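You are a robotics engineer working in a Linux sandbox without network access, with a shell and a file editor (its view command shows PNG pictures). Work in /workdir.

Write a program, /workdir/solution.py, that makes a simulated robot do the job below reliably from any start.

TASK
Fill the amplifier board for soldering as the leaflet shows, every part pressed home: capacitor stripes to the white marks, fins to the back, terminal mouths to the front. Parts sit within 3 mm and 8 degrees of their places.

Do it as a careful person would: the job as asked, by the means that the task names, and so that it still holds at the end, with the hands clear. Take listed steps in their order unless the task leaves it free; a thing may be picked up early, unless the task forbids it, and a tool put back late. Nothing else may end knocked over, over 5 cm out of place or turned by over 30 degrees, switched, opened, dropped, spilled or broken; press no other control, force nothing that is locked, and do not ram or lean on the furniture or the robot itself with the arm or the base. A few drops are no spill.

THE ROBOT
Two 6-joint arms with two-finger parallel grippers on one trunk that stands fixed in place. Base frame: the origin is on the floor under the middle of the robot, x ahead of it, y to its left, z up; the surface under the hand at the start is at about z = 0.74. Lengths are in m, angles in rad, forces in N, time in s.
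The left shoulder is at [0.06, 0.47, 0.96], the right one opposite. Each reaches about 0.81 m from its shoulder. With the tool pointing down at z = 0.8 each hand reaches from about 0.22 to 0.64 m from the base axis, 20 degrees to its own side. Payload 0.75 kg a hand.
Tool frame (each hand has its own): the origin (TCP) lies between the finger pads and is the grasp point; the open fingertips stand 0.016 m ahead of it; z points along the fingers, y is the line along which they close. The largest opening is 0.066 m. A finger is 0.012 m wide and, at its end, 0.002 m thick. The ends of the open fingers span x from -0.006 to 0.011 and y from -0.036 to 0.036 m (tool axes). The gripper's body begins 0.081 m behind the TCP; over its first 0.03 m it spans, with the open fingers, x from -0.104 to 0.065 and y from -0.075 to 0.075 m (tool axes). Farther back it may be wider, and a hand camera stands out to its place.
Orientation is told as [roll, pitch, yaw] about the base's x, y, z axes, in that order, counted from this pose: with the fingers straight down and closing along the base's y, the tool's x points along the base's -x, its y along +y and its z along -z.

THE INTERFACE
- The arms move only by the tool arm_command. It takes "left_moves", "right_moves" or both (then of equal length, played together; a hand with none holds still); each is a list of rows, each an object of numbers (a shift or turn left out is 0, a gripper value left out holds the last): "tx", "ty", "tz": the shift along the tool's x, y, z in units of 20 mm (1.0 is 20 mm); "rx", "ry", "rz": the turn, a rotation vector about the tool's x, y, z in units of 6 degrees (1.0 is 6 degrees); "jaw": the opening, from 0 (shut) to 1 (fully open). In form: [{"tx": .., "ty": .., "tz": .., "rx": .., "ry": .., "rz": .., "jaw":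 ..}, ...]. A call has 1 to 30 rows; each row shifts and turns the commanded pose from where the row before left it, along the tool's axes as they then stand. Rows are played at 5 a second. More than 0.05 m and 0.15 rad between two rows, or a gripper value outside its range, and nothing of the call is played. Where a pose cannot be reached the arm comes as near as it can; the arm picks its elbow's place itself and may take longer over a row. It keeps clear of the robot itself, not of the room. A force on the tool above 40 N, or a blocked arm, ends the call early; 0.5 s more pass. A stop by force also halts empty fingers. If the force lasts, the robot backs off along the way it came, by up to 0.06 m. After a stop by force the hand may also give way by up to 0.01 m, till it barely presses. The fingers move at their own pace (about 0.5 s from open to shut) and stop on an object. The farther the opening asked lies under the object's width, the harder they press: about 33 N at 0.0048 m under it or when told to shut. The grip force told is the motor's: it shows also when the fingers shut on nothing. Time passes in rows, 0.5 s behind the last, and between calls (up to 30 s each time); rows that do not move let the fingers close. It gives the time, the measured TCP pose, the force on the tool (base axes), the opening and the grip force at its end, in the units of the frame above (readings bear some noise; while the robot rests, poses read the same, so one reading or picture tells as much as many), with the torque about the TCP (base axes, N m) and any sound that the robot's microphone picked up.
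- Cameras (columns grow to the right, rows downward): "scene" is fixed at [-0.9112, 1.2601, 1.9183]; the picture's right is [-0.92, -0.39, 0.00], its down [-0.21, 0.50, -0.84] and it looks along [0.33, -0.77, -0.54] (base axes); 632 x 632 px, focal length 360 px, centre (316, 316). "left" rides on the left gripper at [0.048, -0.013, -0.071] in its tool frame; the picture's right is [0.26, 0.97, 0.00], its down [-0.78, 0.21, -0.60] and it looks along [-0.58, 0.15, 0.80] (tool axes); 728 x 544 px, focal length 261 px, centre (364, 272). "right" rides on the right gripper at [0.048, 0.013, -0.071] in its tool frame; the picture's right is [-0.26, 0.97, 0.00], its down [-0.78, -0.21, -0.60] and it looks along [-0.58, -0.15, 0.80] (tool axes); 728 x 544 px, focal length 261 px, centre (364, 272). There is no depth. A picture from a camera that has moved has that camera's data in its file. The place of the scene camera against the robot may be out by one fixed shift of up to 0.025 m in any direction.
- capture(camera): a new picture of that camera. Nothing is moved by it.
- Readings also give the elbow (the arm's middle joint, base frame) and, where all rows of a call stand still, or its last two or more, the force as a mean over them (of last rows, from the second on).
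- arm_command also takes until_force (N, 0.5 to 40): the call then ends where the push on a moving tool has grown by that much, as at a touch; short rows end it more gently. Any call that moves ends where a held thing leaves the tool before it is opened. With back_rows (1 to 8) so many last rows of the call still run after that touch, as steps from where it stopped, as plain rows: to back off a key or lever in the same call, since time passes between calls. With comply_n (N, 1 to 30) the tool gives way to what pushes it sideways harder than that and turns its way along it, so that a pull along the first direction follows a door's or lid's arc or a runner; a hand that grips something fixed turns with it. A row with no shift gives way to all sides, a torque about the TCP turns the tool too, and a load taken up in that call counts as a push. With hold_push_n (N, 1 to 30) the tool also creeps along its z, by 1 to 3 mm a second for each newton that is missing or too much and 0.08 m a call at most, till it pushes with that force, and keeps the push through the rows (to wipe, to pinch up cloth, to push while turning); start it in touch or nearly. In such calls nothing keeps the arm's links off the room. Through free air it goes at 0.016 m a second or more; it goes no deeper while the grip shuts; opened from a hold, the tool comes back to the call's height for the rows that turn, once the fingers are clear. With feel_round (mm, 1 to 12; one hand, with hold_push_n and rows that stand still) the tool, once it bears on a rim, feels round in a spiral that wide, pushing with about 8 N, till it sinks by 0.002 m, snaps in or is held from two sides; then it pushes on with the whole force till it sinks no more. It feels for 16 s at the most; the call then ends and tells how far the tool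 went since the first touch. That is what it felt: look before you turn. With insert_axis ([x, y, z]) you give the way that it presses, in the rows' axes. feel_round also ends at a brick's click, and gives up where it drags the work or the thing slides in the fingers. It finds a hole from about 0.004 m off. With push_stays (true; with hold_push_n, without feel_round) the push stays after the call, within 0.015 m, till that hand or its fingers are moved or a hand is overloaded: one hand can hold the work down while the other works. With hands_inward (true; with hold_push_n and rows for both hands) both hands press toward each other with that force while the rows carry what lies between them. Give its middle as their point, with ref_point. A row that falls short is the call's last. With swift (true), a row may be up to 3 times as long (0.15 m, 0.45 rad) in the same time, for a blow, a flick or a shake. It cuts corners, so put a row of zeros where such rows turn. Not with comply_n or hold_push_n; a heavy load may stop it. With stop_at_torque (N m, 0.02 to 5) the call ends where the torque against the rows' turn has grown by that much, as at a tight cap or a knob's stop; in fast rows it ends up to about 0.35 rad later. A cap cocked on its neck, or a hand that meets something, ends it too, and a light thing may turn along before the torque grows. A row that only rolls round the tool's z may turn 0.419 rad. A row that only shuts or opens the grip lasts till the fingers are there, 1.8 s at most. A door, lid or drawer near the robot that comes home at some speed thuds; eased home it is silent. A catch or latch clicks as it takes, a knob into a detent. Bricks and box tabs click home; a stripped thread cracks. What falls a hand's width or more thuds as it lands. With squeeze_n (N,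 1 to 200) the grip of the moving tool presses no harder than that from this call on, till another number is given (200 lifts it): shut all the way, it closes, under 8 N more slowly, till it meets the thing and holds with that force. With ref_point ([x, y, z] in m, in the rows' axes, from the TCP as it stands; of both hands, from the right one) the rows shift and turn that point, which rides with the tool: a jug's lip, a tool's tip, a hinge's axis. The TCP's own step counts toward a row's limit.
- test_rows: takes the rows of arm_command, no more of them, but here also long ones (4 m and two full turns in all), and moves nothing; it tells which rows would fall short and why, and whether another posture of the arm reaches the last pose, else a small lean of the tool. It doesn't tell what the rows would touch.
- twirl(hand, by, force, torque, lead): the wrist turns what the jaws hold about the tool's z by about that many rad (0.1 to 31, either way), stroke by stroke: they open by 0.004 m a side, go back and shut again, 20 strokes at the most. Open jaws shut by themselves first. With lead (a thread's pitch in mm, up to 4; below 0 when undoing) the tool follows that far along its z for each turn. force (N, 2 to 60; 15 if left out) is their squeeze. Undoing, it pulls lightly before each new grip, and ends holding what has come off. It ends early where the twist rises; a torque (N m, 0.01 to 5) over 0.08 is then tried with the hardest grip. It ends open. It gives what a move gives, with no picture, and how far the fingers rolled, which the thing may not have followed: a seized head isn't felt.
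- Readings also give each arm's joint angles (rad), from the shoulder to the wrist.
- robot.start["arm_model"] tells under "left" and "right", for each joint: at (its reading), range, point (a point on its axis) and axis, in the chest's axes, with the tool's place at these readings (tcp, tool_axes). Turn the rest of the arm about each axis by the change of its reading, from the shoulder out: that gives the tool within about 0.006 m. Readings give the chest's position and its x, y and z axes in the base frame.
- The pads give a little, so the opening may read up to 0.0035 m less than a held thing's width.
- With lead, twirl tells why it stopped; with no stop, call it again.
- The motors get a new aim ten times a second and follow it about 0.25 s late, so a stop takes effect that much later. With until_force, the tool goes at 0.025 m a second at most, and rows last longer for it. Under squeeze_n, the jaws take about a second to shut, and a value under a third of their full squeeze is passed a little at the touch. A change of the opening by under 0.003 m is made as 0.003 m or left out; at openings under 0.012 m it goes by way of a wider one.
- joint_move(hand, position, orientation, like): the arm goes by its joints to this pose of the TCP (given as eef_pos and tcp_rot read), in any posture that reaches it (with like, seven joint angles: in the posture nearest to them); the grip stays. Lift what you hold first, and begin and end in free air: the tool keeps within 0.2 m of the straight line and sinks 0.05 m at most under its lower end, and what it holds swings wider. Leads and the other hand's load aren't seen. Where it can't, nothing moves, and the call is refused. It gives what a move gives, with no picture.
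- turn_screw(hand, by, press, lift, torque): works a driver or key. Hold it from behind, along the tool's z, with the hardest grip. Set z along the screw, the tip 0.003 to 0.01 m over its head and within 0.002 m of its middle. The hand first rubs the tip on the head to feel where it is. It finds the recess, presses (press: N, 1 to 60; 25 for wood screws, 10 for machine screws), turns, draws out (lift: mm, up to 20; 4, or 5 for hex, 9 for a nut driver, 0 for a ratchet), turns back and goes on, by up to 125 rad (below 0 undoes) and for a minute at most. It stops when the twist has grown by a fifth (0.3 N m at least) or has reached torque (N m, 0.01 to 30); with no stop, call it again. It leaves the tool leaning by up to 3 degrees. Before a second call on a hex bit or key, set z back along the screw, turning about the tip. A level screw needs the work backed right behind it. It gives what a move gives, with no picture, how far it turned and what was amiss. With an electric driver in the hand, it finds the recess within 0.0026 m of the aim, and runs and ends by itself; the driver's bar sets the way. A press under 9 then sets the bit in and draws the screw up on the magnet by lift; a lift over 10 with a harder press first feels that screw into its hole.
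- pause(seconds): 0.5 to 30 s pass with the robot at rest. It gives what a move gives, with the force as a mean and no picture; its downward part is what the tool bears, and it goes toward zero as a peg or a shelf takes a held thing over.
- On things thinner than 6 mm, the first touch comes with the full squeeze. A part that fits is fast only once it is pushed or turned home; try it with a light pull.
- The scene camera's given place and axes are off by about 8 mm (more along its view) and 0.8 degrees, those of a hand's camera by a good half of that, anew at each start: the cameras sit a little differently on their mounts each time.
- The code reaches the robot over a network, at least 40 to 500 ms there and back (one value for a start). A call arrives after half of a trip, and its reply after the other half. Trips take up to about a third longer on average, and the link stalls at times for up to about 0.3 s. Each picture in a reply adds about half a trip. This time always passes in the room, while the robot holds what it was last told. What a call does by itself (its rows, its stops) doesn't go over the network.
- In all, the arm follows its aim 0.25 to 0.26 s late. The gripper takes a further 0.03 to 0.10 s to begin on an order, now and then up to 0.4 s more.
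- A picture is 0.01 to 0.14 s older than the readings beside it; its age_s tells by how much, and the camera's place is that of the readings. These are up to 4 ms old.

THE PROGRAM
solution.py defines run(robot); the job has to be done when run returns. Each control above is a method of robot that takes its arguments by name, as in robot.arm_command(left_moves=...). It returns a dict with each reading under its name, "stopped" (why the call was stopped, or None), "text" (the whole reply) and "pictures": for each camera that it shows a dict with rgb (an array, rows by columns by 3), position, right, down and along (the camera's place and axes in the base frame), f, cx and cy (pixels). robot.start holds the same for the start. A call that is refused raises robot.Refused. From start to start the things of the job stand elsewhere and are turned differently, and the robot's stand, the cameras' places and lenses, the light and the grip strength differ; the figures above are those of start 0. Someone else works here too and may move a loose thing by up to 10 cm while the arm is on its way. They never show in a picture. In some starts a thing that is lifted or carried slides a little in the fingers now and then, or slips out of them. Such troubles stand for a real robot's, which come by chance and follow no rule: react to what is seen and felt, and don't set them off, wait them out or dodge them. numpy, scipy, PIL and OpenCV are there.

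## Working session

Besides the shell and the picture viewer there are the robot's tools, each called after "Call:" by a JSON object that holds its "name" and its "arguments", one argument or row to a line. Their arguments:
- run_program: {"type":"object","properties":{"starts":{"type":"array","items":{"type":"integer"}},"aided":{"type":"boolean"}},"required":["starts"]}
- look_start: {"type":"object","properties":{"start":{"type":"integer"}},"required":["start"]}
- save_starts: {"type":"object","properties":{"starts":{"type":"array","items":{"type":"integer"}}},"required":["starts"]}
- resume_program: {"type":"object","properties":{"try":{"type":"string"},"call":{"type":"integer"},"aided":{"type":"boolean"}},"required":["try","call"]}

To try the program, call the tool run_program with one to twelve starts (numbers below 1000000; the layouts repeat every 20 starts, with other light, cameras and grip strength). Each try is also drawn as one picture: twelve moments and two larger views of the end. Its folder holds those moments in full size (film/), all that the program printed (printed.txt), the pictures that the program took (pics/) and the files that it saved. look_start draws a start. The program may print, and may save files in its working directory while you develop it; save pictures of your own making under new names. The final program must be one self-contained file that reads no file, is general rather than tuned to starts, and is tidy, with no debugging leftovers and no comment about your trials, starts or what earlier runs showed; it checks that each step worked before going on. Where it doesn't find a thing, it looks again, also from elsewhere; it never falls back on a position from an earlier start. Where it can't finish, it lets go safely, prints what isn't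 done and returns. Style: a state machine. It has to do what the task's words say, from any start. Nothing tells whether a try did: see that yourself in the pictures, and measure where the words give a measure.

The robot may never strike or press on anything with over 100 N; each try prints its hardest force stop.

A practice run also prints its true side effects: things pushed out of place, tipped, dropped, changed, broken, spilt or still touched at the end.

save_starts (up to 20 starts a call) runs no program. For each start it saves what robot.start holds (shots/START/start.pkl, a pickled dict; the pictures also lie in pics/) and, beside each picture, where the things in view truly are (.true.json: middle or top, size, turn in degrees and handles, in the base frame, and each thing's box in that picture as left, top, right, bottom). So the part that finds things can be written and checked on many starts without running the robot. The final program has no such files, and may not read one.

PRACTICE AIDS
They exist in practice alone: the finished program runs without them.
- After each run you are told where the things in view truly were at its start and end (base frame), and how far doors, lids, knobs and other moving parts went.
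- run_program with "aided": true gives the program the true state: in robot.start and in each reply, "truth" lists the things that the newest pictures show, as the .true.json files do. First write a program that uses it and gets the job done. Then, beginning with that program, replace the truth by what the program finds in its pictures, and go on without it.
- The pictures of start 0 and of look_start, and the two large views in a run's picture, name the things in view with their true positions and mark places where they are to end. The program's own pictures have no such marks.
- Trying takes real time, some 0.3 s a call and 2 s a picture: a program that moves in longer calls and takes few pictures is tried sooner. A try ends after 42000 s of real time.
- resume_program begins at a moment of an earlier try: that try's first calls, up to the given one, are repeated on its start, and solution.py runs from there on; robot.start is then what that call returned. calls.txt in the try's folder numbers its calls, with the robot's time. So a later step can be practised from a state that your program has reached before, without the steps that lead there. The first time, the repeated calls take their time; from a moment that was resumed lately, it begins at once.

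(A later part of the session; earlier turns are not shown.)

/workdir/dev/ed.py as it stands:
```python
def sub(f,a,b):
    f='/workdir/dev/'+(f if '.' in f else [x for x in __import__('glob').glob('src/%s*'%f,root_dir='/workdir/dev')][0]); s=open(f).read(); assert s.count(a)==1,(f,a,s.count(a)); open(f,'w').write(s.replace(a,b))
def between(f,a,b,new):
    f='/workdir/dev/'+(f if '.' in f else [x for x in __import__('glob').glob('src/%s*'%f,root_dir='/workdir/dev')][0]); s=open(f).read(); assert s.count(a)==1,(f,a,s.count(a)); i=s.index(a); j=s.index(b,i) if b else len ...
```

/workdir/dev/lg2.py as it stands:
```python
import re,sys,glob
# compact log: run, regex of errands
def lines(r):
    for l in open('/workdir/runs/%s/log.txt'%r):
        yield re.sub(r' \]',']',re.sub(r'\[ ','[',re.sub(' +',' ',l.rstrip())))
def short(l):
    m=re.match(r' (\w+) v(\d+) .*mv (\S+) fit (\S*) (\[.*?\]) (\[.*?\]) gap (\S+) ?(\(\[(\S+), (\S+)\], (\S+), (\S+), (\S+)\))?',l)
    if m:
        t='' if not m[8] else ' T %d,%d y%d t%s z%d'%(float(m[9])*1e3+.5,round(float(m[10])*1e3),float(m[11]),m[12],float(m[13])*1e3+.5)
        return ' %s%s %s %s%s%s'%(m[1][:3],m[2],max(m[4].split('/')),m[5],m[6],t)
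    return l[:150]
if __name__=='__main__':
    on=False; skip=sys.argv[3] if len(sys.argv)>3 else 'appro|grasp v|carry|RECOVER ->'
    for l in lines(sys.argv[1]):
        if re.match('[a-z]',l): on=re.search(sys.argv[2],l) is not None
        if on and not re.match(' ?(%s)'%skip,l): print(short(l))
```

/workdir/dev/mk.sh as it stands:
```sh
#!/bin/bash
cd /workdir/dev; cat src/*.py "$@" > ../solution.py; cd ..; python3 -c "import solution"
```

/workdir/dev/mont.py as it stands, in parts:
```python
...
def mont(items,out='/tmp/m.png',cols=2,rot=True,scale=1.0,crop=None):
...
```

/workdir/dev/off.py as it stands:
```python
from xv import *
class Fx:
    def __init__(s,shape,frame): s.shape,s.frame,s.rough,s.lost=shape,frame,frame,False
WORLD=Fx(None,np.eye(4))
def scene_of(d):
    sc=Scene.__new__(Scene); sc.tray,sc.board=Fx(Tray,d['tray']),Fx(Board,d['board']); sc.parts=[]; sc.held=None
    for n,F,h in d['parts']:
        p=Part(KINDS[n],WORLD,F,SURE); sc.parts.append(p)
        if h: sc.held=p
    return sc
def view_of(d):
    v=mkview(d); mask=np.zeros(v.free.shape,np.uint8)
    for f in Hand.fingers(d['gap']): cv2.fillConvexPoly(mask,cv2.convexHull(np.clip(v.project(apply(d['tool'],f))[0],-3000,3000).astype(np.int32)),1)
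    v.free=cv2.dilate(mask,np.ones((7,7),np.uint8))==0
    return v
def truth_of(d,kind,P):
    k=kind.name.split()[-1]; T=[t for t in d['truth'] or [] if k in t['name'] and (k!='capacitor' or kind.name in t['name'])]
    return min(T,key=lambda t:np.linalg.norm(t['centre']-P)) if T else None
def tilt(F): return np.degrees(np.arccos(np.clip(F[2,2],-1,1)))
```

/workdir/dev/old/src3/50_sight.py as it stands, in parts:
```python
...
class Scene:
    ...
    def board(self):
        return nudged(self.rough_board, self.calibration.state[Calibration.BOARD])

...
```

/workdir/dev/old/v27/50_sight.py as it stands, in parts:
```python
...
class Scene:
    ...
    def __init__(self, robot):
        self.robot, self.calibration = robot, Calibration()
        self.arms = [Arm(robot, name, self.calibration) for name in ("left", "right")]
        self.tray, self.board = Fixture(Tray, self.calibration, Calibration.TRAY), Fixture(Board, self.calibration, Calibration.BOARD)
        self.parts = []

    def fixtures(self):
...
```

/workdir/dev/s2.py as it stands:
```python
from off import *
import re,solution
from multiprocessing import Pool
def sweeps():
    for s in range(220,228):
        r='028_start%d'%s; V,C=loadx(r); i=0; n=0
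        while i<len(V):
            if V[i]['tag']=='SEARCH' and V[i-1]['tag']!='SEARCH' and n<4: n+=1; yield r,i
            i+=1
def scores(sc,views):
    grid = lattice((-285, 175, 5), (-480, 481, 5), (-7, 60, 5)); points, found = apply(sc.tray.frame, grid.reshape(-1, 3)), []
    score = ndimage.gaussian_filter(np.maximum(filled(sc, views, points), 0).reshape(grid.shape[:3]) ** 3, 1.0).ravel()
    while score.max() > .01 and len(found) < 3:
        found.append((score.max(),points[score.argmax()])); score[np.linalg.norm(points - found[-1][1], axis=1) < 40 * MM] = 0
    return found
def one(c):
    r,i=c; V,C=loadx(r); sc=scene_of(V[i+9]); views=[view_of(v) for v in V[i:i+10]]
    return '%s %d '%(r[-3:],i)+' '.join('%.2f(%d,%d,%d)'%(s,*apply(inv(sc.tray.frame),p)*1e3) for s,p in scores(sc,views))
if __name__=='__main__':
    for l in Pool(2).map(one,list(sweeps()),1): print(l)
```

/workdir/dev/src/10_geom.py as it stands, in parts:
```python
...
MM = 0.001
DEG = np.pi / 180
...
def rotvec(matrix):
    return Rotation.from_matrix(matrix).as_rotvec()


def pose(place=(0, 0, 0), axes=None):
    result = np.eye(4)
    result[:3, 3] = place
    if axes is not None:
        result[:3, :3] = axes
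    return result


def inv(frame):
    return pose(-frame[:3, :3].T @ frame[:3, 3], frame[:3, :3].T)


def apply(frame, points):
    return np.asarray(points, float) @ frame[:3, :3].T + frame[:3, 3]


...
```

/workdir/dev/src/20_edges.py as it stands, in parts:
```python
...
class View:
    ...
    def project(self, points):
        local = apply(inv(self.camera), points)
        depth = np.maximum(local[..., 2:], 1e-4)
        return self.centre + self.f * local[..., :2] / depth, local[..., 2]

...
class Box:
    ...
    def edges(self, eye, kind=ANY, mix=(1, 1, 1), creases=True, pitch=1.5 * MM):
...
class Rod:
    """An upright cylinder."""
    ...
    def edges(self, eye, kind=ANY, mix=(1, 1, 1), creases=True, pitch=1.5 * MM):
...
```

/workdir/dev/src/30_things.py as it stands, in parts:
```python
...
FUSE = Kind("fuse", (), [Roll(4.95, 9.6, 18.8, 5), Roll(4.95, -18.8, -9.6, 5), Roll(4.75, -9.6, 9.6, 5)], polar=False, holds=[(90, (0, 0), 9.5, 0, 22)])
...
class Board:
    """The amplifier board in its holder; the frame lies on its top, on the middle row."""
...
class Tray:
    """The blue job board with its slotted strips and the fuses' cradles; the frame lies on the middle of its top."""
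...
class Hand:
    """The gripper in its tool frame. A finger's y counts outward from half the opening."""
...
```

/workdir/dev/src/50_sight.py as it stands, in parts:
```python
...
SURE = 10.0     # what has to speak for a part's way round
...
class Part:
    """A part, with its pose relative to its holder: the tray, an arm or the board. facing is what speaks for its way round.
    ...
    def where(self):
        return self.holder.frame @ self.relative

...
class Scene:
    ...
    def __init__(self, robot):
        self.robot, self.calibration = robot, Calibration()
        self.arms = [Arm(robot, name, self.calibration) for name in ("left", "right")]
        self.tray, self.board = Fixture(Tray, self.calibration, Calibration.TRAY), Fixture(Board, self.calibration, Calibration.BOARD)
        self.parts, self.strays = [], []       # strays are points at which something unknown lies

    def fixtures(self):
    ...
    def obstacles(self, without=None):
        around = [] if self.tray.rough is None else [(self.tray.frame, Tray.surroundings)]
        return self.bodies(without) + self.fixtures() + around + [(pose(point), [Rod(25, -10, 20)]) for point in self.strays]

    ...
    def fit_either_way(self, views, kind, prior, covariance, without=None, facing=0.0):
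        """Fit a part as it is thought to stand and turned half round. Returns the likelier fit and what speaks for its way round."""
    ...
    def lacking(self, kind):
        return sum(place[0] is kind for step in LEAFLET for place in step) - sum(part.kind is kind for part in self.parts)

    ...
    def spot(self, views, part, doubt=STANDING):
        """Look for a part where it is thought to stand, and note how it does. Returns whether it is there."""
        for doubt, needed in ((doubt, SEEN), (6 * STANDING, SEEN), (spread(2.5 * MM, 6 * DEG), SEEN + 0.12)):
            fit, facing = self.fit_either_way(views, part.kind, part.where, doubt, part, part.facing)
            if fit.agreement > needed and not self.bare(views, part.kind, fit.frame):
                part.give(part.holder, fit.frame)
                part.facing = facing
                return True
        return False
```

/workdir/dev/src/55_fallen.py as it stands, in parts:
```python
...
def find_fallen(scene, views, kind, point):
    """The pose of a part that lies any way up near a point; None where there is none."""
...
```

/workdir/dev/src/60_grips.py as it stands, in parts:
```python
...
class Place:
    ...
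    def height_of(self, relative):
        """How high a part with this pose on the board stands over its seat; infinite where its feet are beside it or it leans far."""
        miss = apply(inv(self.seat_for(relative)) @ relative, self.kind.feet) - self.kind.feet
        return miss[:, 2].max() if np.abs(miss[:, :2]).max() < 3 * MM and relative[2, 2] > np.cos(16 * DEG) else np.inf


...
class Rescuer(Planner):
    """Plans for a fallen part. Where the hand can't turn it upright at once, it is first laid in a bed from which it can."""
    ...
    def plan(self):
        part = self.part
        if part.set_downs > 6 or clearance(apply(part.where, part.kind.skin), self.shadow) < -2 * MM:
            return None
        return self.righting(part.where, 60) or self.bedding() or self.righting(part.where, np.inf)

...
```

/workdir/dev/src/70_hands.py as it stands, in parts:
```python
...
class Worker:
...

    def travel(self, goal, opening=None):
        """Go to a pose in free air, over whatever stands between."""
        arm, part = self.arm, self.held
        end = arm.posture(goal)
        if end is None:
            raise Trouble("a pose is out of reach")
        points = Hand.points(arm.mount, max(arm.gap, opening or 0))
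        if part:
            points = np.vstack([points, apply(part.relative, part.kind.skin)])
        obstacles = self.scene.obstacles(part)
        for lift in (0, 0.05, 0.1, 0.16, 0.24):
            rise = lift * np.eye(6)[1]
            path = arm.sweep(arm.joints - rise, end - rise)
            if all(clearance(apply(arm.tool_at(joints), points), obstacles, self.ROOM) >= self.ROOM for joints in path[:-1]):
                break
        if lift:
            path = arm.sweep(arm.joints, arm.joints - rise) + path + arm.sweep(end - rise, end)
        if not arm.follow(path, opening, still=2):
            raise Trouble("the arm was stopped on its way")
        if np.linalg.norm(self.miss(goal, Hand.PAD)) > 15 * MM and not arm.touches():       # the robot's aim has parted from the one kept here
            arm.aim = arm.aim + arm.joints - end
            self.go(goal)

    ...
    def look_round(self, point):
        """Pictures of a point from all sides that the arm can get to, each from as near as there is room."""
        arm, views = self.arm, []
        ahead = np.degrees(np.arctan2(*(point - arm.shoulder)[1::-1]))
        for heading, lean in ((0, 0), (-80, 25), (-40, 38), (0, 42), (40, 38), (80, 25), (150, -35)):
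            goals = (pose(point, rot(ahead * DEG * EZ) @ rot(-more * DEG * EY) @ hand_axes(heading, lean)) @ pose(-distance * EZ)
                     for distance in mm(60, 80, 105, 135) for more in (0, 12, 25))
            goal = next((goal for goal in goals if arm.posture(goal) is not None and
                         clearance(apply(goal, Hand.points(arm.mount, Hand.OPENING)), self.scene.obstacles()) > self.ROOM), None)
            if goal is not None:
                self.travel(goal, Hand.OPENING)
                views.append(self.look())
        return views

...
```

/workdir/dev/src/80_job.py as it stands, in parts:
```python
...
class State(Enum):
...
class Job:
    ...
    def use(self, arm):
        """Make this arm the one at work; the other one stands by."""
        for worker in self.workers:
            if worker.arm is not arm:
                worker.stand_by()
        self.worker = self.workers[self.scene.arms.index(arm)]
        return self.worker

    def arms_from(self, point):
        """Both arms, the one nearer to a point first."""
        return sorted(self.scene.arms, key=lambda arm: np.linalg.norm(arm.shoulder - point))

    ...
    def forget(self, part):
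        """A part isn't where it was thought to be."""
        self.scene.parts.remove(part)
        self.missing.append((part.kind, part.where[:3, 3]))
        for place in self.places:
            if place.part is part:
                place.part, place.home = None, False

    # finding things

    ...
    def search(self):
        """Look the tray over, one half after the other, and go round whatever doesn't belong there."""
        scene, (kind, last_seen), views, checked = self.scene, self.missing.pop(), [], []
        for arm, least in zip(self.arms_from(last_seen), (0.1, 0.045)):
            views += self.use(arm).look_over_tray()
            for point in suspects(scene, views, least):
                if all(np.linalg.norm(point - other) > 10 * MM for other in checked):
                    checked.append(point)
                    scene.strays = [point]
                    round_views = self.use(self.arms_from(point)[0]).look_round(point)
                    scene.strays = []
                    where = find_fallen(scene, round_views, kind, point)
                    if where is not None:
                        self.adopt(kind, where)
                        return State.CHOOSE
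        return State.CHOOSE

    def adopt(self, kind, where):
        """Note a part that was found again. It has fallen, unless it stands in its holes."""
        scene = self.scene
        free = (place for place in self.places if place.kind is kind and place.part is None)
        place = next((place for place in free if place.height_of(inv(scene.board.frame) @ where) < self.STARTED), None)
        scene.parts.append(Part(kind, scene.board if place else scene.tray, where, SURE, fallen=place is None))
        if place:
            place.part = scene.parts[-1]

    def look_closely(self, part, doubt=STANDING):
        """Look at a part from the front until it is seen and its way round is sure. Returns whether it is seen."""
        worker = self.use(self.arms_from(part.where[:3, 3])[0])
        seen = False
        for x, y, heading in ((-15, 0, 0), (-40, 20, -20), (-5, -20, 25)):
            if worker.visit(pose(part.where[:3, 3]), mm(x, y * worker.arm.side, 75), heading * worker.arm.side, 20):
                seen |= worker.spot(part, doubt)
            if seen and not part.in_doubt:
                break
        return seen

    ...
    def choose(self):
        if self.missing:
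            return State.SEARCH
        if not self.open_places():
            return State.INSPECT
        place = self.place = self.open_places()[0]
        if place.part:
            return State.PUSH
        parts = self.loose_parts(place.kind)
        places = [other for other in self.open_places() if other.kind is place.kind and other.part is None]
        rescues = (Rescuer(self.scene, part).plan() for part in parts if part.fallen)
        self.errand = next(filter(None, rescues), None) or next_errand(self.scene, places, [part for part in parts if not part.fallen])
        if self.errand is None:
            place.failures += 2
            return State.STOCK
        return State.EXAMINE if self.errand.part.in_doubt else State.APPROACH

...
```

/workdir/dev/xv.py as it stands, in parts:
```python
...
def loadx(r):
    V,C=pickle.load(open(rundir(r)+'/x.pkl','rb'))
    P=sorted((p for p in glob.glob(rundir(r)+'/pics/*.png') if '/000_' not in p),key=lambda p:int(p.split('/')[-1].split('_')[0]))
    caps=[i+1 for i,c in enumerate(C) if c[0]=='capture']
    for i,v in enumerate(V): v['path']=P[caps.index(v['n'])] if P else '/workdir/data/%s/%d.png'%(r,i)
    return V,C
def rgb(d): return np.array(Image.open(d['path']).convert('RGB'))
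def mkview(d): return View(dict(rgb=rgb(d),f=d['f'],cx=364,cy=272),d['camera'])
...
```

```bash
cd /workdir/dev && cat > e1.py <<'EOF'
from ed import *
sub('50','''        self.parts, self.strays = [], []       # strays are points at which something unknown lies
''','''        self.parts = []
''')
sub('50',''' + [(pose(point), [Rod(25, -10, 20)]) for point in self.strays]''','')
between('80','''                    scene.strays = [point]''','''                    if where is not None''','''                    where = find_fallen(scene, self.use(self.arms_from(point)[0]).look_round(point), kind, point)
''')
sub('70','def travel(self, goal, opening=None):','def travel(self, goal, opening=None, obstacles=None):')
sub('70','        obstacles = self.scene.obstacles(part)\n','        obstacles = obstacles or self.scene.obstacles(part)\n')
sub('70','''        arm, views = self.arm, []
        ahead''','''        arm, views, obstacles = self.arm, [], self.scene.obstacles() + [(pose(point), [Rod(25, -10, 20)])]
        ahead''')
sub('70','Hand.OPENING)), self.scene.obstacles()) > self.ROOM','Hand.OPENING)), obstacles) > self.ROOM')
sub('70','self.travel(goal, Hand.OPENING)\n','self.travel(goal, Hand.OPENING, obstacles)\n')
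sub('70','"""Pictures of a point from all sides','"""Pictures of a thing at this point from all sides')
EOF
./py e1.py; ./mk.sh; ./py s2.py 2>&1 | grep -E "^(222|227|221|226|Err)"
```

```text
221 95 0.26(39,-299,8) 0.04(25,-109,58) 0.04(125,-324,23)
221 134 0.28(-44,-265,8) 0.05(25,-109,57) 0.04(120,-320,27)
221 169 0.29(0,214,38) 0.06(140,380,8) 0.05(100,385,18)
221 206 0.35(-120,110,13) 0.06(104,385,18) 0.06(139,334,8)
222 73 0.22(-120,130,8) 0.04(-155,130,28) 0.03(104,390,8)
222 97 0.04(-50,85,43) 0.04(-150,125,3) 0.03(-150,210,8)
222 157 0.16(-144,85,8) 0.05(-49,85,48) 0.03(-139,390,8)
222 215 0.23(4,-290,23) 0.04(-55,79,48) 0.03(-150,0,3)
226 70 0.32(-45,330,8) 0.04(-150,144,3) 0.03(139,359,8)
226 140 0.27(-29,289,8) 0.04(5,384,17) 0.04(-149,140,3)
226 191 0.06(5,70,48) 0.04(-149,135,3) 0.04(89,390,8)
226 242 0.07(14,54,47) 0.03(34,-104,43) 0.03(119,44,27)
227 28 0.08(-54,100,48) 0.04(-159,195,58) 0.04(90,390,8)
227 110 0.04(-55,85,47) 0.03(140,-255,8) 0.03(130,-200,18)
227 165 0.08(-55,100,48) 0.05(-90,260,3) 0.03(-150,139,3)
227 219 0.04(-55,85,48) 0.03(140,-249,8) 0.03(125,-320,23)
```

```bash
cd /workdir/dev && cat > e1.py <<'EOF'
from ed import *
sub('80','(0.1, 0.045)','(0.1, 0.03)')
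between('80','''        rescues = (Rescuer(''','''        return State.EXAMINE if''','''        plans = [Rescuer(self.scene, part).plan for part in parts if part.fallen]
        plans.append(partial(next_errand, self.scene, places, [part for part in parts if not part.fallen]))
        if place.failures >= self.TRIES / 2:        # a fallen part comes first, but it mustn't use up the tries of this place
            plans.reverse()
        self.errand = next(filter(None, (plan() for plan in plans)), None)
        if self.errand is None:
            place.failures += 3
            return State.STOCK if self.scene.lacking(place.kind) > 0 else State.CHOOSE
''')
between('80','''    def adopt(self, kind, where):''','''    def look_closely(''','''    def adopt(self, kind, where):
        """Note a part that was found again. It has fallen, unless it stands in a slot or in its holes."""
        scene = self.scene
        in_slot = kind is not FUSE and where[2, 2] > np.cos(5 * DEG) and (inv(scene.tray.frame) @ where)[2, 3] < (Tray.TOP + 2) * MM
        free = (place for place in self.places if place.kind is kind and place.part is None)
        place = next((place for place in free if place.height_of(inv(scene.board.frame) @ where) < self.STARTED), None)
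        if place:
            place.part = Part(kind, scene.board, where, SURE)
        scene.parts.append(place.part if place else Part(kind, scene.tray, where, fallen=not in_slot))

''')
sub('80','''        for place in self.places:
            part = place.part
            if part and not''','''        for place in self.places:
            part = place.part
            if self.inspections == 1:       # a second chance, now that the tray is clear
                place.failures = min(place.failures, self.TRIES // 2)
            if part and not''')
sub('50','''            fit, facing = self.fit_either_way(views, part.kind, part.where, doubt, part, part.facing)''','''            fit, facing = self.fit_either_way(views, part.kind, part.where, doubt, part, np.inf if part.fallen else part.facing)''')
EOF
./py e1.py; ./mk.sh; ./py lg2.py 028_start225 '^resistor' 'RECOVER ->| ?find|carry|appro|land|ins[e]rt v' | cut -c1-130 | sed -n 1,44p
```

```text
resistor [0. -3.] [0.3 280.] left hd -36 ln 48 h 13 -> board call 1076 t 2297
 gra344 0.65 [-0.9 0.4 0.9][0.5 -0.4 -0.1] T 566,281 y-89 t1 z797
 ! 1097 ['heard: thud']
 DROP resistor row 4 of 27 at [10.8 214.6 116.5]
 gra344 0.65 [0. 0. 0.][0. 0. 0.] T 518,229 y-87 t108 z752
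 SEARCH -> CHOOSE 1136 home 5
resistor [0. -3.] [-57.3 227.9] left FALLEN h3 l-18 s-0 / h-90 l0 s0 bed -> [-0. 368.] call 1136 t 2384
 gra363 0.77 [0.3 0.3 -0.5][-0.4 2.9 -0.] T 519,228 y-87 t108 z796
 set365 0.66 [-0. 0. 0.1][0. -0.2 0.1] T 566,356 y180 t88 z785
 sink [0.1 0.3 -0.2]
 rel366 0.80 [-0.6 0.2 -0.5][-0.1 -0.1 0.4] T 565,360 y-180 t90 z765
resistor [0. -3.] [-0.6 368.2] left FALLEN h-89 l-30 s0 / h0 l60 s-0 -> [0. 255.] call 1169 t 2427
 gra368 0.64 [0.2 0.5 -0.1][-0.6 0. -0.1] T 565,360 y-180 t90 z803
 set370 0.60 [0. -0. 0.][0.4 0.1 0.3] T 560,256 y-91 t2 z773
 sink [1. -0. 0.1]
 rel371 0.69 [0.8 -0.5 0.][0. -0.6 -0.5] T 566,255 y-89 t0 z758
resistor [0. -3.] [0.8 254.5] left hd 144 ln 48 h 13 -> board call 1197 t 2468
 gra373 0.65 [-0.8 0.3 0.2][0.4 -0.8 -0.2] T 567,254 y-89 t2 z803
 ins375 0.69 [-0. 0. 0.][-0.1 -0. 0.1] T 576,0 y-89 t1 z803
 inse 5:0.8,-0.1,6.3(9) 10:0.4,-0.1,6.3(14)
 pre376 0.76 [-0.2 0.1 -0.2][-0.2 0.4 -0.1] T 578,2 y-89 t1 z792
 ins377 0.73 [-0.1 0. 0.4][0.2 1. 0.] T 577,1 y-88 t1 z806
 inse 5:0.6,-0.5,6.3(11) 10:0.5,-0.6,6.4(17)
 pre378 0.73 [0.1 0. -0.4][-0.2 1.7 -0.2] T 577,2 y-88 t1 z792
 ins379 0.74 [-0.1 -0. -0.][0. -1.1 0.2] T 576,1 y-88 t1 z804
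 inse 5:-0.1,-0.8,6.5(9) 10:-0.0,-0.8,6.2(17)
 pre380 0.76 [-0.1 -0. -0.2][0.1 0.3 -0.3] T 578,1 y-88 t1 z792
 ins381 0.73 [0.1 -0. 0.][0.2 1.8 -0.1] T 577,6 y-88 t1 z805
 inse 5:0.6,-0.9,6.6(10) 10:0.5,-1.0,6.5(15)
 pre382 0.75 [-0. 0. -0.4][-0.3 0.3 -0.1] T 577,3 y-88 t1 z793
 ins383 0.77 [-0.1 0. 0.2][-0. -0.7 0.1] T 578,4 y-88 t0 z801
 inse 5:1.0,-0.7,6.5(10) 10:1.1,-0.7,6.3(15)
 pre384 0.71 [-0.1 -0. -0.3][0. 0.3 -0.1] T 579,1 y-89 t0 z792
 ins385 0.75 [0.2 -0. -0.2][0.1 0.7 -0.] T 579,0 y-88 t0 z806
 inse 5:0.2,-0.7,6.5(10) 10:0.1,-0.6,6.4(15)
 pre386 0.77 [-0. -0. -0.1][0.2 0.4 0.3] T 577,1 y-89 t1 z792
 TROUBLE INSERT the resistor doesn't go in call 1348
 set388 0.74 [0.1 0. -0.2][-0.2 0.7 -0.3] T 557,251 y-90 t3 z773
 sink [1.5 -2.9 5.5]
 set389 0.74 [-0.4 0. -0.2][-0.1 1.3 -0.2] T 562,253 y-89 t4 z779
 set390 0.74 [0.1 -0. -0.1][0. 0.4 -0.] T 565,260 y-89 t2 z786
 sink [1.6 -1.1 0.9]
 rel391 0.70 [0.1 -0.7 -0.1][-0.2 -0.5 0.1] T 566,255 y-89 t0 z758
resistor [0. -3.] [0.1 254.3] left hd 144 ln 48 h 13 -> board call 1405 t 2852
```

```bash
cd /workdir/dev && grep -E " v(12[0-3]|37[3-7]|4[0-9][05]) " ../runs/028_start225/log.txt | cut -c1-50 | tr -s ' ' | sed 's/ fit.*//' | paste -sd'|'; cat > q.py <<'EOF'
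from off import *
V,C=loadx('028_start225'); last=None
for i,v in enumerate(V):
    B=inv(v['tray'])@v['board']; x=np.r_[B[:2,3]*1e3,rotvec(B[:3,:3])[2]/DEG]
    if last is None or np.abs(x-last).max()>2.5: last=x; print(i,v['tag'],x.round(1),end=' | ')
ims=[]
for i in (121,135,375):
    d=V[i]; v=mkview(d); im=rgb(d).astype(np.uint8).copy()
    for p in v.project(apply(d['board'],Board.edges[::2,:3]))[0]: cv2.circle(im,(int(p[0]),int(p[1])),1,(255,0,0),-1)
    ims.append((str(i),cv2.resize(im[::-1,::-1],None,fx=.55,fy=.55,interpolation=cv2.INTER_AREA)))
mont(ims,cols=3,rot=False)
EOF
./py q.py
```

```text
 inser v120 0.77/0.85 mv 0.2| press v121 0.77/0.79 mv 0.7| carry v122 0.40/0.79 mv 1.8| carry v123 0.00/0.81 mv 1.0| grasp v373 0.13/0.75 mv 0.3| carry v374 0.71/0.08 mv 2.0| inser v375 0.51/0.08 mv 0.8| press v376 0.35/0.10 mv 0.5| inser v377 0.51/0.10 mv 0.7| carry v400 0.71/0.08 mv 0.6| relea v405 0.27/0.79 mv 0.4| press v410 0.53/0.06 mv 0.3| inser v415 0.73/0.09 mv 0.5| press v420 0.53/0.09 mv 0.4| set_d v425 0.00/0.82 mv 0.4| set_d v430 0.00/0.84 mv 0.7| inser v435 0.68/0.09 mv 0.5| press v440 0.42/0.09 mv 0.6| inser v445 0.59/0.09 mv 0.6| appro v450 0.55/0.78 mv 15.7| appro v470 0.71/0.87 mv 1.1| relea v495 0.67/0.77 mv 0.2
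0 SURVEY [ 9.2 -0.2  0. ] | 102 PRESS [12.8  4.8  1.1] | 450 APPROACH [-3.5  7.9 -5.9] | 457 SEARCH [-5.9 10.5 -6.2] | 466 SEARCH [-8.5 12.5 -7.4] | 559 RELEASE [-11.2  12.3  -7.8] | 
```

```bash
cd /workdir/dev && wc -l src/* && cat src/50_sight*
```

```text
    12 src/00_head.py
    54 src/10_geom.py
   290 src/20_edges.py
   235 src/30_things.py
   332 src/40_arm.py
   292 src/50_sight.py
   124 src/55_fallen.py
   289 src/60_grips.py
   284 src/70_hands.py
   443 src/80_job.py
  2355 total


# ---------------------------------------------------------------- seeing

READING_NOISE, FINGER_NOISE = spread(0.2 * MM, 0.8e-3), spread(0.3 * MM, 0.2 * DEG)
SEEN = 0.36     # the share of its edges that a part shows at least
SURE = 10.0     # what has to speak for a part's way round
STANDING = spread(mm(0.6, 1.5, 0.3), np.array([0.7, 0.7, 2.5]) * DEG)     # how well the pose of a part in its slot is known
LEANING = spread(mm(0.6, 0.6, 1.2), 2 * DEG)                               # and that of one in its holes


def tints(rgb):
    """How clearly colours are the board's green, the tray's blue and the strips' pink, each from 0 to 1."""
    red, green, blue = np.moveaxis(rgb / (rgb.sum(-1, keepdims=True) + 30), -1, 0)
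    excess = (green - np.maximum(red, blue) - 0.02, blue - np.maximum(red, green) - 0.02, np.minimum(red - green - 0.04, blue - green + 0.065))
    return np.clip(np.array(excess) / 0.04, 0, 1)


def find_by_colour(view, shape):
    """The rough pose of a flat shape whose front faces the robot, or None where too little of it shows."""
    cell, half = 4 * MM, 120
    xs, ys = np.arange(0.15, 0.95, cell), np.arange(-0.75, 0.75, cell)
    plane = np.stack([*np.meshgrid(xs, ys, indexing="ij"), np.full((len(xs), len(ys)), shape.LEVEL)], -1)
    maps = (np.vstack([tints(view.colours(view.project(plane)[0])), np.ones((1, len(xs), len(ys)))]) * view.usable(plane)).astype(np.float32)
    model = np.zeros((4, 2 * half + 1, 2 * half + 1), np.float32)
    for tint, low, high, weight in shape.PATCHES:
        (x0, y0), (x1, y1) = np.rint(mm(low, high) / cell).astype(int) + half
        model[tint, x0:x1 + 1, y0:y1 + 1] = weight
    best, found = 0.08 * np.maximum(model, 0).sum(), None
    model[3] = -0.3 * np.maximum(model, 0).sum(0)       # what is in view and lacks its colour counts against a pose
    for yaw in range(-60, 61, 3):
        turn = cv2.getRotationMatrix2D((half, half), yaw, 1)
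        score = sum(cv2.filter2D(seen, -1, cv2.warpAffine(wanted, turn, wanted.shape), borderType=cv2.BORDER_CONSTANT)
                    for seen, wanted in zip(maps, model) if wanted.any())
        if score.max() > best:
            best, found = score.max(), pose(plane[np.unravel_index(score.argmax(), score.shape)], rot(yaw * DEG * EZ))
    return found


class Fixture:
    """The tray or the amplifier board: a rough pose, and a step from it that the calibration holds."""

    def __init__(self, shape, calibration, columns):
        self.shape, self.calibration, self.columns = shape, calibration, columns
        self.rough, self.lost = None, True

    @property
    def frame(self):
        return nudged(self.rough, self.calibration.state[self.columns])

    def doubt(self, shift, turn):
        """It may have slid by about this much."""
        self.calibration.doubt(self.columns.start, (shift, shift, 0, 0, 0, turn))

    def restart(self, rough):
        self.rough = rough
        self.calibration.state[self.columns.start + np.array([0, 1, 5])] = 0
        self.doubt(40 * MM, 6 * DEG)

    def seen_from(self, arm, joints):
        """Its pose in a camera's frame, and how the calibration's state moves it."""
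        camera, slope = arm.camera_at(joints)
        slope = -slope
        slope[:, self.columns] = lever(camera[:3, 3] - self.frame[:3, 3])
        return inv(camera) @ self.frame, both(camera[:3, :3].T) @ slope


class Part:
    """A part, with its pose relative to its holder: the tray, an arm or the board. facing is what speaks for its way round.

    It counts as fallen until it stands in a seat of the tray again.
    """

    def __init__(self, kind, holder, where, facing=0.0, fallen=False):
        self.kind, self.facing, self.fallen, self.failed_grips, self.set_downs = kind, facing, fallen, [], 0
        self.give(holder, where)

    def give(self, holder, where):
        self.holder, self.relative = holder, inv(holder.frame) @ where

    @property
    def where(self):
        return self.holder.frame @ self.relative

    @property
    def in_doubt(self):
        """Whether it has to be examined which way round it stands."""
        return self.facing < SURE and not self.fallen

    def top_over(self, point):
        """How far the part reaches over one of its own points."""
        return ((self.kind.skin - point) @ self.where[2, :3]).max()


class Scene:
    """What is known of the bench, and the looks that keep it up to date."""

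    def __init__(self, robot):
        self.robot, self.calibration = robot, Calibration()
        self.arms = [Arm(robot, name, self.calibration) for name in ("left", "right")]
        self.tray, self.board = Fixture(Tray, self.calibration, Calibration.TRAY), Fixture(Board, self.calibration, Calibration.BOARD)
        self.parts = []

    def fixtures(self):
        return [(fixture.frame, fixture.shape.solids) for fixture in (self.tray, self.board) if fixture.rough is not None]

    def bodies(self, without=None):
        return [(part.where, part.kind.solids) for part in self.parts if part is not without]

    def obstacles(self, without=None):
        around = [] if self.tray.rough is None else [(self.tray.frame, Tray.surroundings)]
        return self.bodies(without) + self.fixtures() + around

    def snapshot(self, arm, fingers=False):
        """Take a picture with this hand's camera and mask the fingers in it. The fingers can tell how the camera sits on the hand."""
        for _ in range(3):      # again while the arm is still coming to rest
            reply, before = self.robot.capture(camera=arm.name), arm.told
            picture = reply["pictures"][arm.name]
            arm.listen(reply)
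            arm.refine(camera_pose(picture) @ inv(arm.told_mount))
            if np.linalg.norm(arm.told[:3, 3] - before[:3, 3]) < 1.5 * MM:
                break
        view = View(picture, np.eye(4))
        self.calibration.doubt(arm.first, 2e-4 + 2e-3 * np.abs(arm.joints - arm.last_look))
        arm.last_look = arm.joints
        if fingers:
            self.sight(view, arm.seen_from_camera, FINGER_NOISE, Hand.outline(arm.gap), 40, 0.7, 12)
        mask = np.zeros(view.free.shape, np.uint8)
        for finger in Hand.fingers(arm.gap):
            pixels = view.project(apply(inv(arm.mount), finger))[0]
            cv2.fillConvexPoly(mask, cv2.convexHull(np.clip(pixels, -3000, 3000).astype(np.int32)), 1)
        view.free = cv2.dilate(mask, np.ones((7, 7), np.uint8)) == 0
        return view

    def sight(self, view, predict, noise, edges, fewest=100, needed=0.45, tries=1):
        """Fit a thing's edges and learn from that. Returns whether they fit, or None where too few are in view."""
        def outline(view, step):
            rows = carried(step @ predicted, edges)
            return rows[view.usable(rows[:, 0:3])]

        view.camera = np.eye(4)
        predicted, slope = predict()
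        covariance = 2 * self.calibration.expected(slope, 2 * noise)
        fit = fit_pose([view], outline, np.eye(4), covariance)
        for step in np.random.default_rng(0).multivariate_normal(np.zeros(6), covariance / 2, tries - 1):
            if fit.agreement < needed + 0.1:
                fit = max(fit, fit_pose([view], outline, np.eye(4), covariance, start=nudged(np.eye(4), step)), key=lambda each: each.evidence)
        view.fits.append(fit)
        if fit.count < fewest:
            return None
        if fit.agreement > needed:
            known = np.linalg.inv(covariance)
            self.calibration.learn(Sighting(predict, noise, fit.frame @ predicted, np.linalg.inv(fit.covariance) - known, known @ difference(fit.frame, np.eye(4))))
        return fit.agreement > needed

    def sight_fixture(self, arm, view, fixture):
        frame, eye = fixture.frame, (arm.tool @ arm.mount)[:3, 3]
        edges = fixture.shape.outline(apply(inv(frame), eye))
        edges = edges[np.linalg.norm(apply(frame, edges[:, 0:3]) - eye, axis=1) < 0.45]
        points = apply(frame, edges[:, 0:3])
        edges = edges[unhidden(eye, points, self.fixtures(), -0.2 * MM) & unhidden(eye, points, self.bodies(), 0.7 * MM)]
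        fits = self.sight(view, partial(fixture.seen_from, arm, arm.joints), READING_NOISE, edges)
        view.camera = arm.tool @ arm.mount
        return fits

    def look(self, arm, fingers=False):
        """Take a picture and learn from the fixtures in it. Returns the view."""
        view = self.snapshot(arm, fingers)
        at_strips = abs(apply(inv(self.tray.frame), arm.tool[:3, 3])[1]) > 0.16
        near, far = (self.tray, self.board) if at_strips else (self.board, self.tray)
        self.sight_fixture(arm, view, far)
        fits = self.sight_fixture(arm, view, near)
        if fits is False:
            near.doubt(6 * MM, 2 * DEG)
            fits = self.sight_fixture(arm, view, near)
        near.lost = fits is False
        return view

    def survey(self, arm):
        """Find both fixtures by their colours from high up. Returns whether their edges confirm it."""
        view, calibration = self.snapshot(arm, fingers=True), self.calibration
        for fixture in (self.tray, self.board):
            view.camera = arm.tool @ arm.mount
            rough = find_by_colour(view, fixture.shape)
            if rough is None:
                return False
            if fixture.rough is None or fixture.lost and calibration.first_sightings is None:
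                fixture.restart(rough)
            seen, turn = inv(view.camera) @ rough, both(view.camera[:3, :3].T)
            doubt = turn @ spread(10 * MM, np.array([4, 4, 2.5]) * DEG) @ turn.T
            doubt[:3, :3] += np.outer(seen[:3, 3], seen[:3, 3]) * 0.08 ** 2
            doubt = lever(-seen[:3, 3]) @ doubt @ lever(-seen[:3, 3]).T
            calibration.learn(Sighting(partial(fixture.seen_from, arm, arm.joints), READING_NOISE, seen, np.linalg.inv(doubt)))
            fixture.lost = not self.sight_fixture(arm, view, fixture)
        return not (self.tray.lost or self.board.lost)

    def outline_of(self, kind, others):
        def outline(view, frame):
            eye = view.camera[:3, 3]
            edges = carried(frame, kind.outline(apply(inv(frame), eye)))
            edges = edges[view.usable(edges[:, 0:3])]
            return edges[unhidden(eye, edges[:, 0:3], others, -0.5 * MM)]

        return outline

    def around(self, frame, without=None):
        return [body for body in self.bodies(without) if np.linalg.norm(body[0][:3, 3] - frame[:3, 3]) < 0.09] + self.fixtures()

    def fit_part(self, views, kind, prior, covariance, without=None, alike=False):
        """Fit a part's pose; the covariance is in the part's own axes. Views that show it alike count as one."""
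        turn, noise = both(prior[:3, :3]), 0.6 * np.sqrt(len(views) if alike else 1)
        return fit_pose(views, self.outline_of(kind, self.around(prior, without)), prior, turn @ covariance @ turn.T, noise)

    def fit_either_way(self, views, kind, prior, covariance, without=None, facing=0.0):
        """Fit a part as it is thought to stand and turned half round. Returns the likelier fit and what speaks for its way round."""
        fit = self.fit_part(views, kind, prior, covariance, without)
        if not kind.polar:
            return fit, SURE
        turned = self.fit_part(views, kind, prior @ HALF_TURN, covariance, without)
        if kind is TERMINAL:
            facing += sum(self.mouths(view, fit.frame, without) - self.mouths(view, turned.frame, without) for view in views)
        else:
            facing += fit.evidence - turned.evidence
        return fit if facing >= 0 else turned, min(abs(facing), 3 * SURE)

    def mouths(self, view, frame, without):
        """What speaks for a terminal block's mouths lying on this front: they are much darker than the wall over them."""
        grid = mm(*((-6.4, y + across, up) for y in (-5, 5) for across in (-1.5, 0, 1.5) for up in (-1.5, 0, 1.5)))
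        points, eye = apply(frame, np.array([grid + 6 * MM * EZ, grid + 14 * MM * EZ])), view.camera[:3, 3]
        in_view = view.usable(points).all() and unhidden(eye, points[0], self.around(frame, without), 0.5 * MM).all()
        if not in_view or unit(points[0, 0] - eye) @ frame[:3, 0] < 0.33:
            return 0.0
        mouth, wall = np.median(view.colours(view.project(points)[0])[..., 2], axis=1)
        return float(np.clip(60 * (0.67 - mouth / max(wall, 1)), -15, 15))

    @staticmethod
    def bare(views, kind, frame):
        """Whether the views show a strip's pink where this part would be."""
        points = apply(frame, kind.core)
        samples = [(view.colours(view.project(points)[0]), view.rgb[::8, ::8, 0]) for view in views if view.usable(points).all()]
        shares = [np.mean(tints(rgb)[PINK] * (rgb[:, 0] > 0.55 * np.percentile(red, 95))) for rgb, red in samples]
        return bool(shares) and np.mean(shares) > 0.5

    @staticmethod
    def nearest_views(views, frame):
        """The three views that show a place best."""
        views = (view for view in views if view.usable(apply(frame, Box((-8, -15, 0), (8, 15, 25)).corners)).mean() > 0.7)
        return sorted(views, key=lambda view: np.linalg.norm(view.camera[:3, 3] - frame[:3, 3] - mm(-70, 0, 90)))[:3]

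    def scan(self, views, seat, kinds):
        """The likeliest part within 8 mm of a seat, along its slot, as kind, fit and facing; None where there is none."""
        frame = self.tray.frame @ pose(seat)
        views = self.nearest_views(views, frame)
        steps = np.outer(np.arange(-8, 8.1, 0.5) * MM, np.r_[frame[:3, 1], 0, 0, 0])
        guesses = []
        for kind in kinds:
            for start in (frame, frame @ HALF_TURN)[:1 + (kind is TRANSISTOR)]:
                outlines = [(view, self.outline_of(kind, [])(view, start)) for view in views[:2]]
                score = sum(Profiles(view, edges, frame[:3, 3], 24).score(steps, 1.0) for view, edges in outlines if len(edges) > 3)
                start = nudged(start, steps[np.argmax(score)])
                if views and not self.bare(views, kind, start):
                    guesses.append((np.max(score), kind, start))
        guesses.sort(key=lambda guess: -guess[0])
        found = [(kind, *self.fit_either_way(views, kind, start, STANDING)) for _, kind, start in guesses[:3]]
        found = [(kind, fit, facing) for kind, fit, facing in found if fit.evidence > 0 and not self.bare(views, kind, fit.frame)]
        return max(found, key=lambda each: each[1].evidence, default=None)

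    def find_parts(self, views, side):
        """What the views seem to show on this side of the tray."""
        found = [self.scan(views, mm(x, y, Tray.CRADLE_SEAT), [FUSE]) for x, y in Tray.CRADLES if y * side > 0]
        found += [self.scan(views, mm(x, side * y, Tray.TOP), PINNED) for x in Tray.ROWS for y in np.arange(Tray.SLOT[0] + 11, Tray.SLOT[1], 14)]
        return list(filter(None, found))

    def lacking(self, kind):
        return sum(place[0] is kind for step in LEAFLET for place in step) - sum(part.kind is kind for part in self.parts)

    def take_stock(self, found):
        """Add the parts that aren't known yet; one that the leaflet doesn't ask for has to show more clearly."""
        for kind, fit, facing in sorted(found, key=lambda each: -each[1].evidence):
            clear = fit.agreement > (SEEN if self.lacking(kind) > 0 else SEEN + 0.2)
            if clear and clearance(apply(fit.frame, kind.skin), self.bodies()) > 0:
                self.parts.append(Part(kind, self.tray, fit.frame, facing))

    def spot(self, views, part, doubt=STANDING):
        """Look for a part where it is thought to stand, and note how it does. Returns whether it is there."""
        for doubt, needed in ((doubt, SEEN), (6 * STANDING, SEEN), (spread(2.5 * MM, 6 * DEG), SEEN + 0.12)):
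            fit, facing = self.fit_either_way(views, part.kind, part.where, doubt, part, np.inf if part.fallen else part.facing)
            if fit.agreement > needed and not self.bare(views, part.kind, fit.frame):
                part.give(part.holder, fit.frame)
                part.facing = facing
                return True
        return False
```

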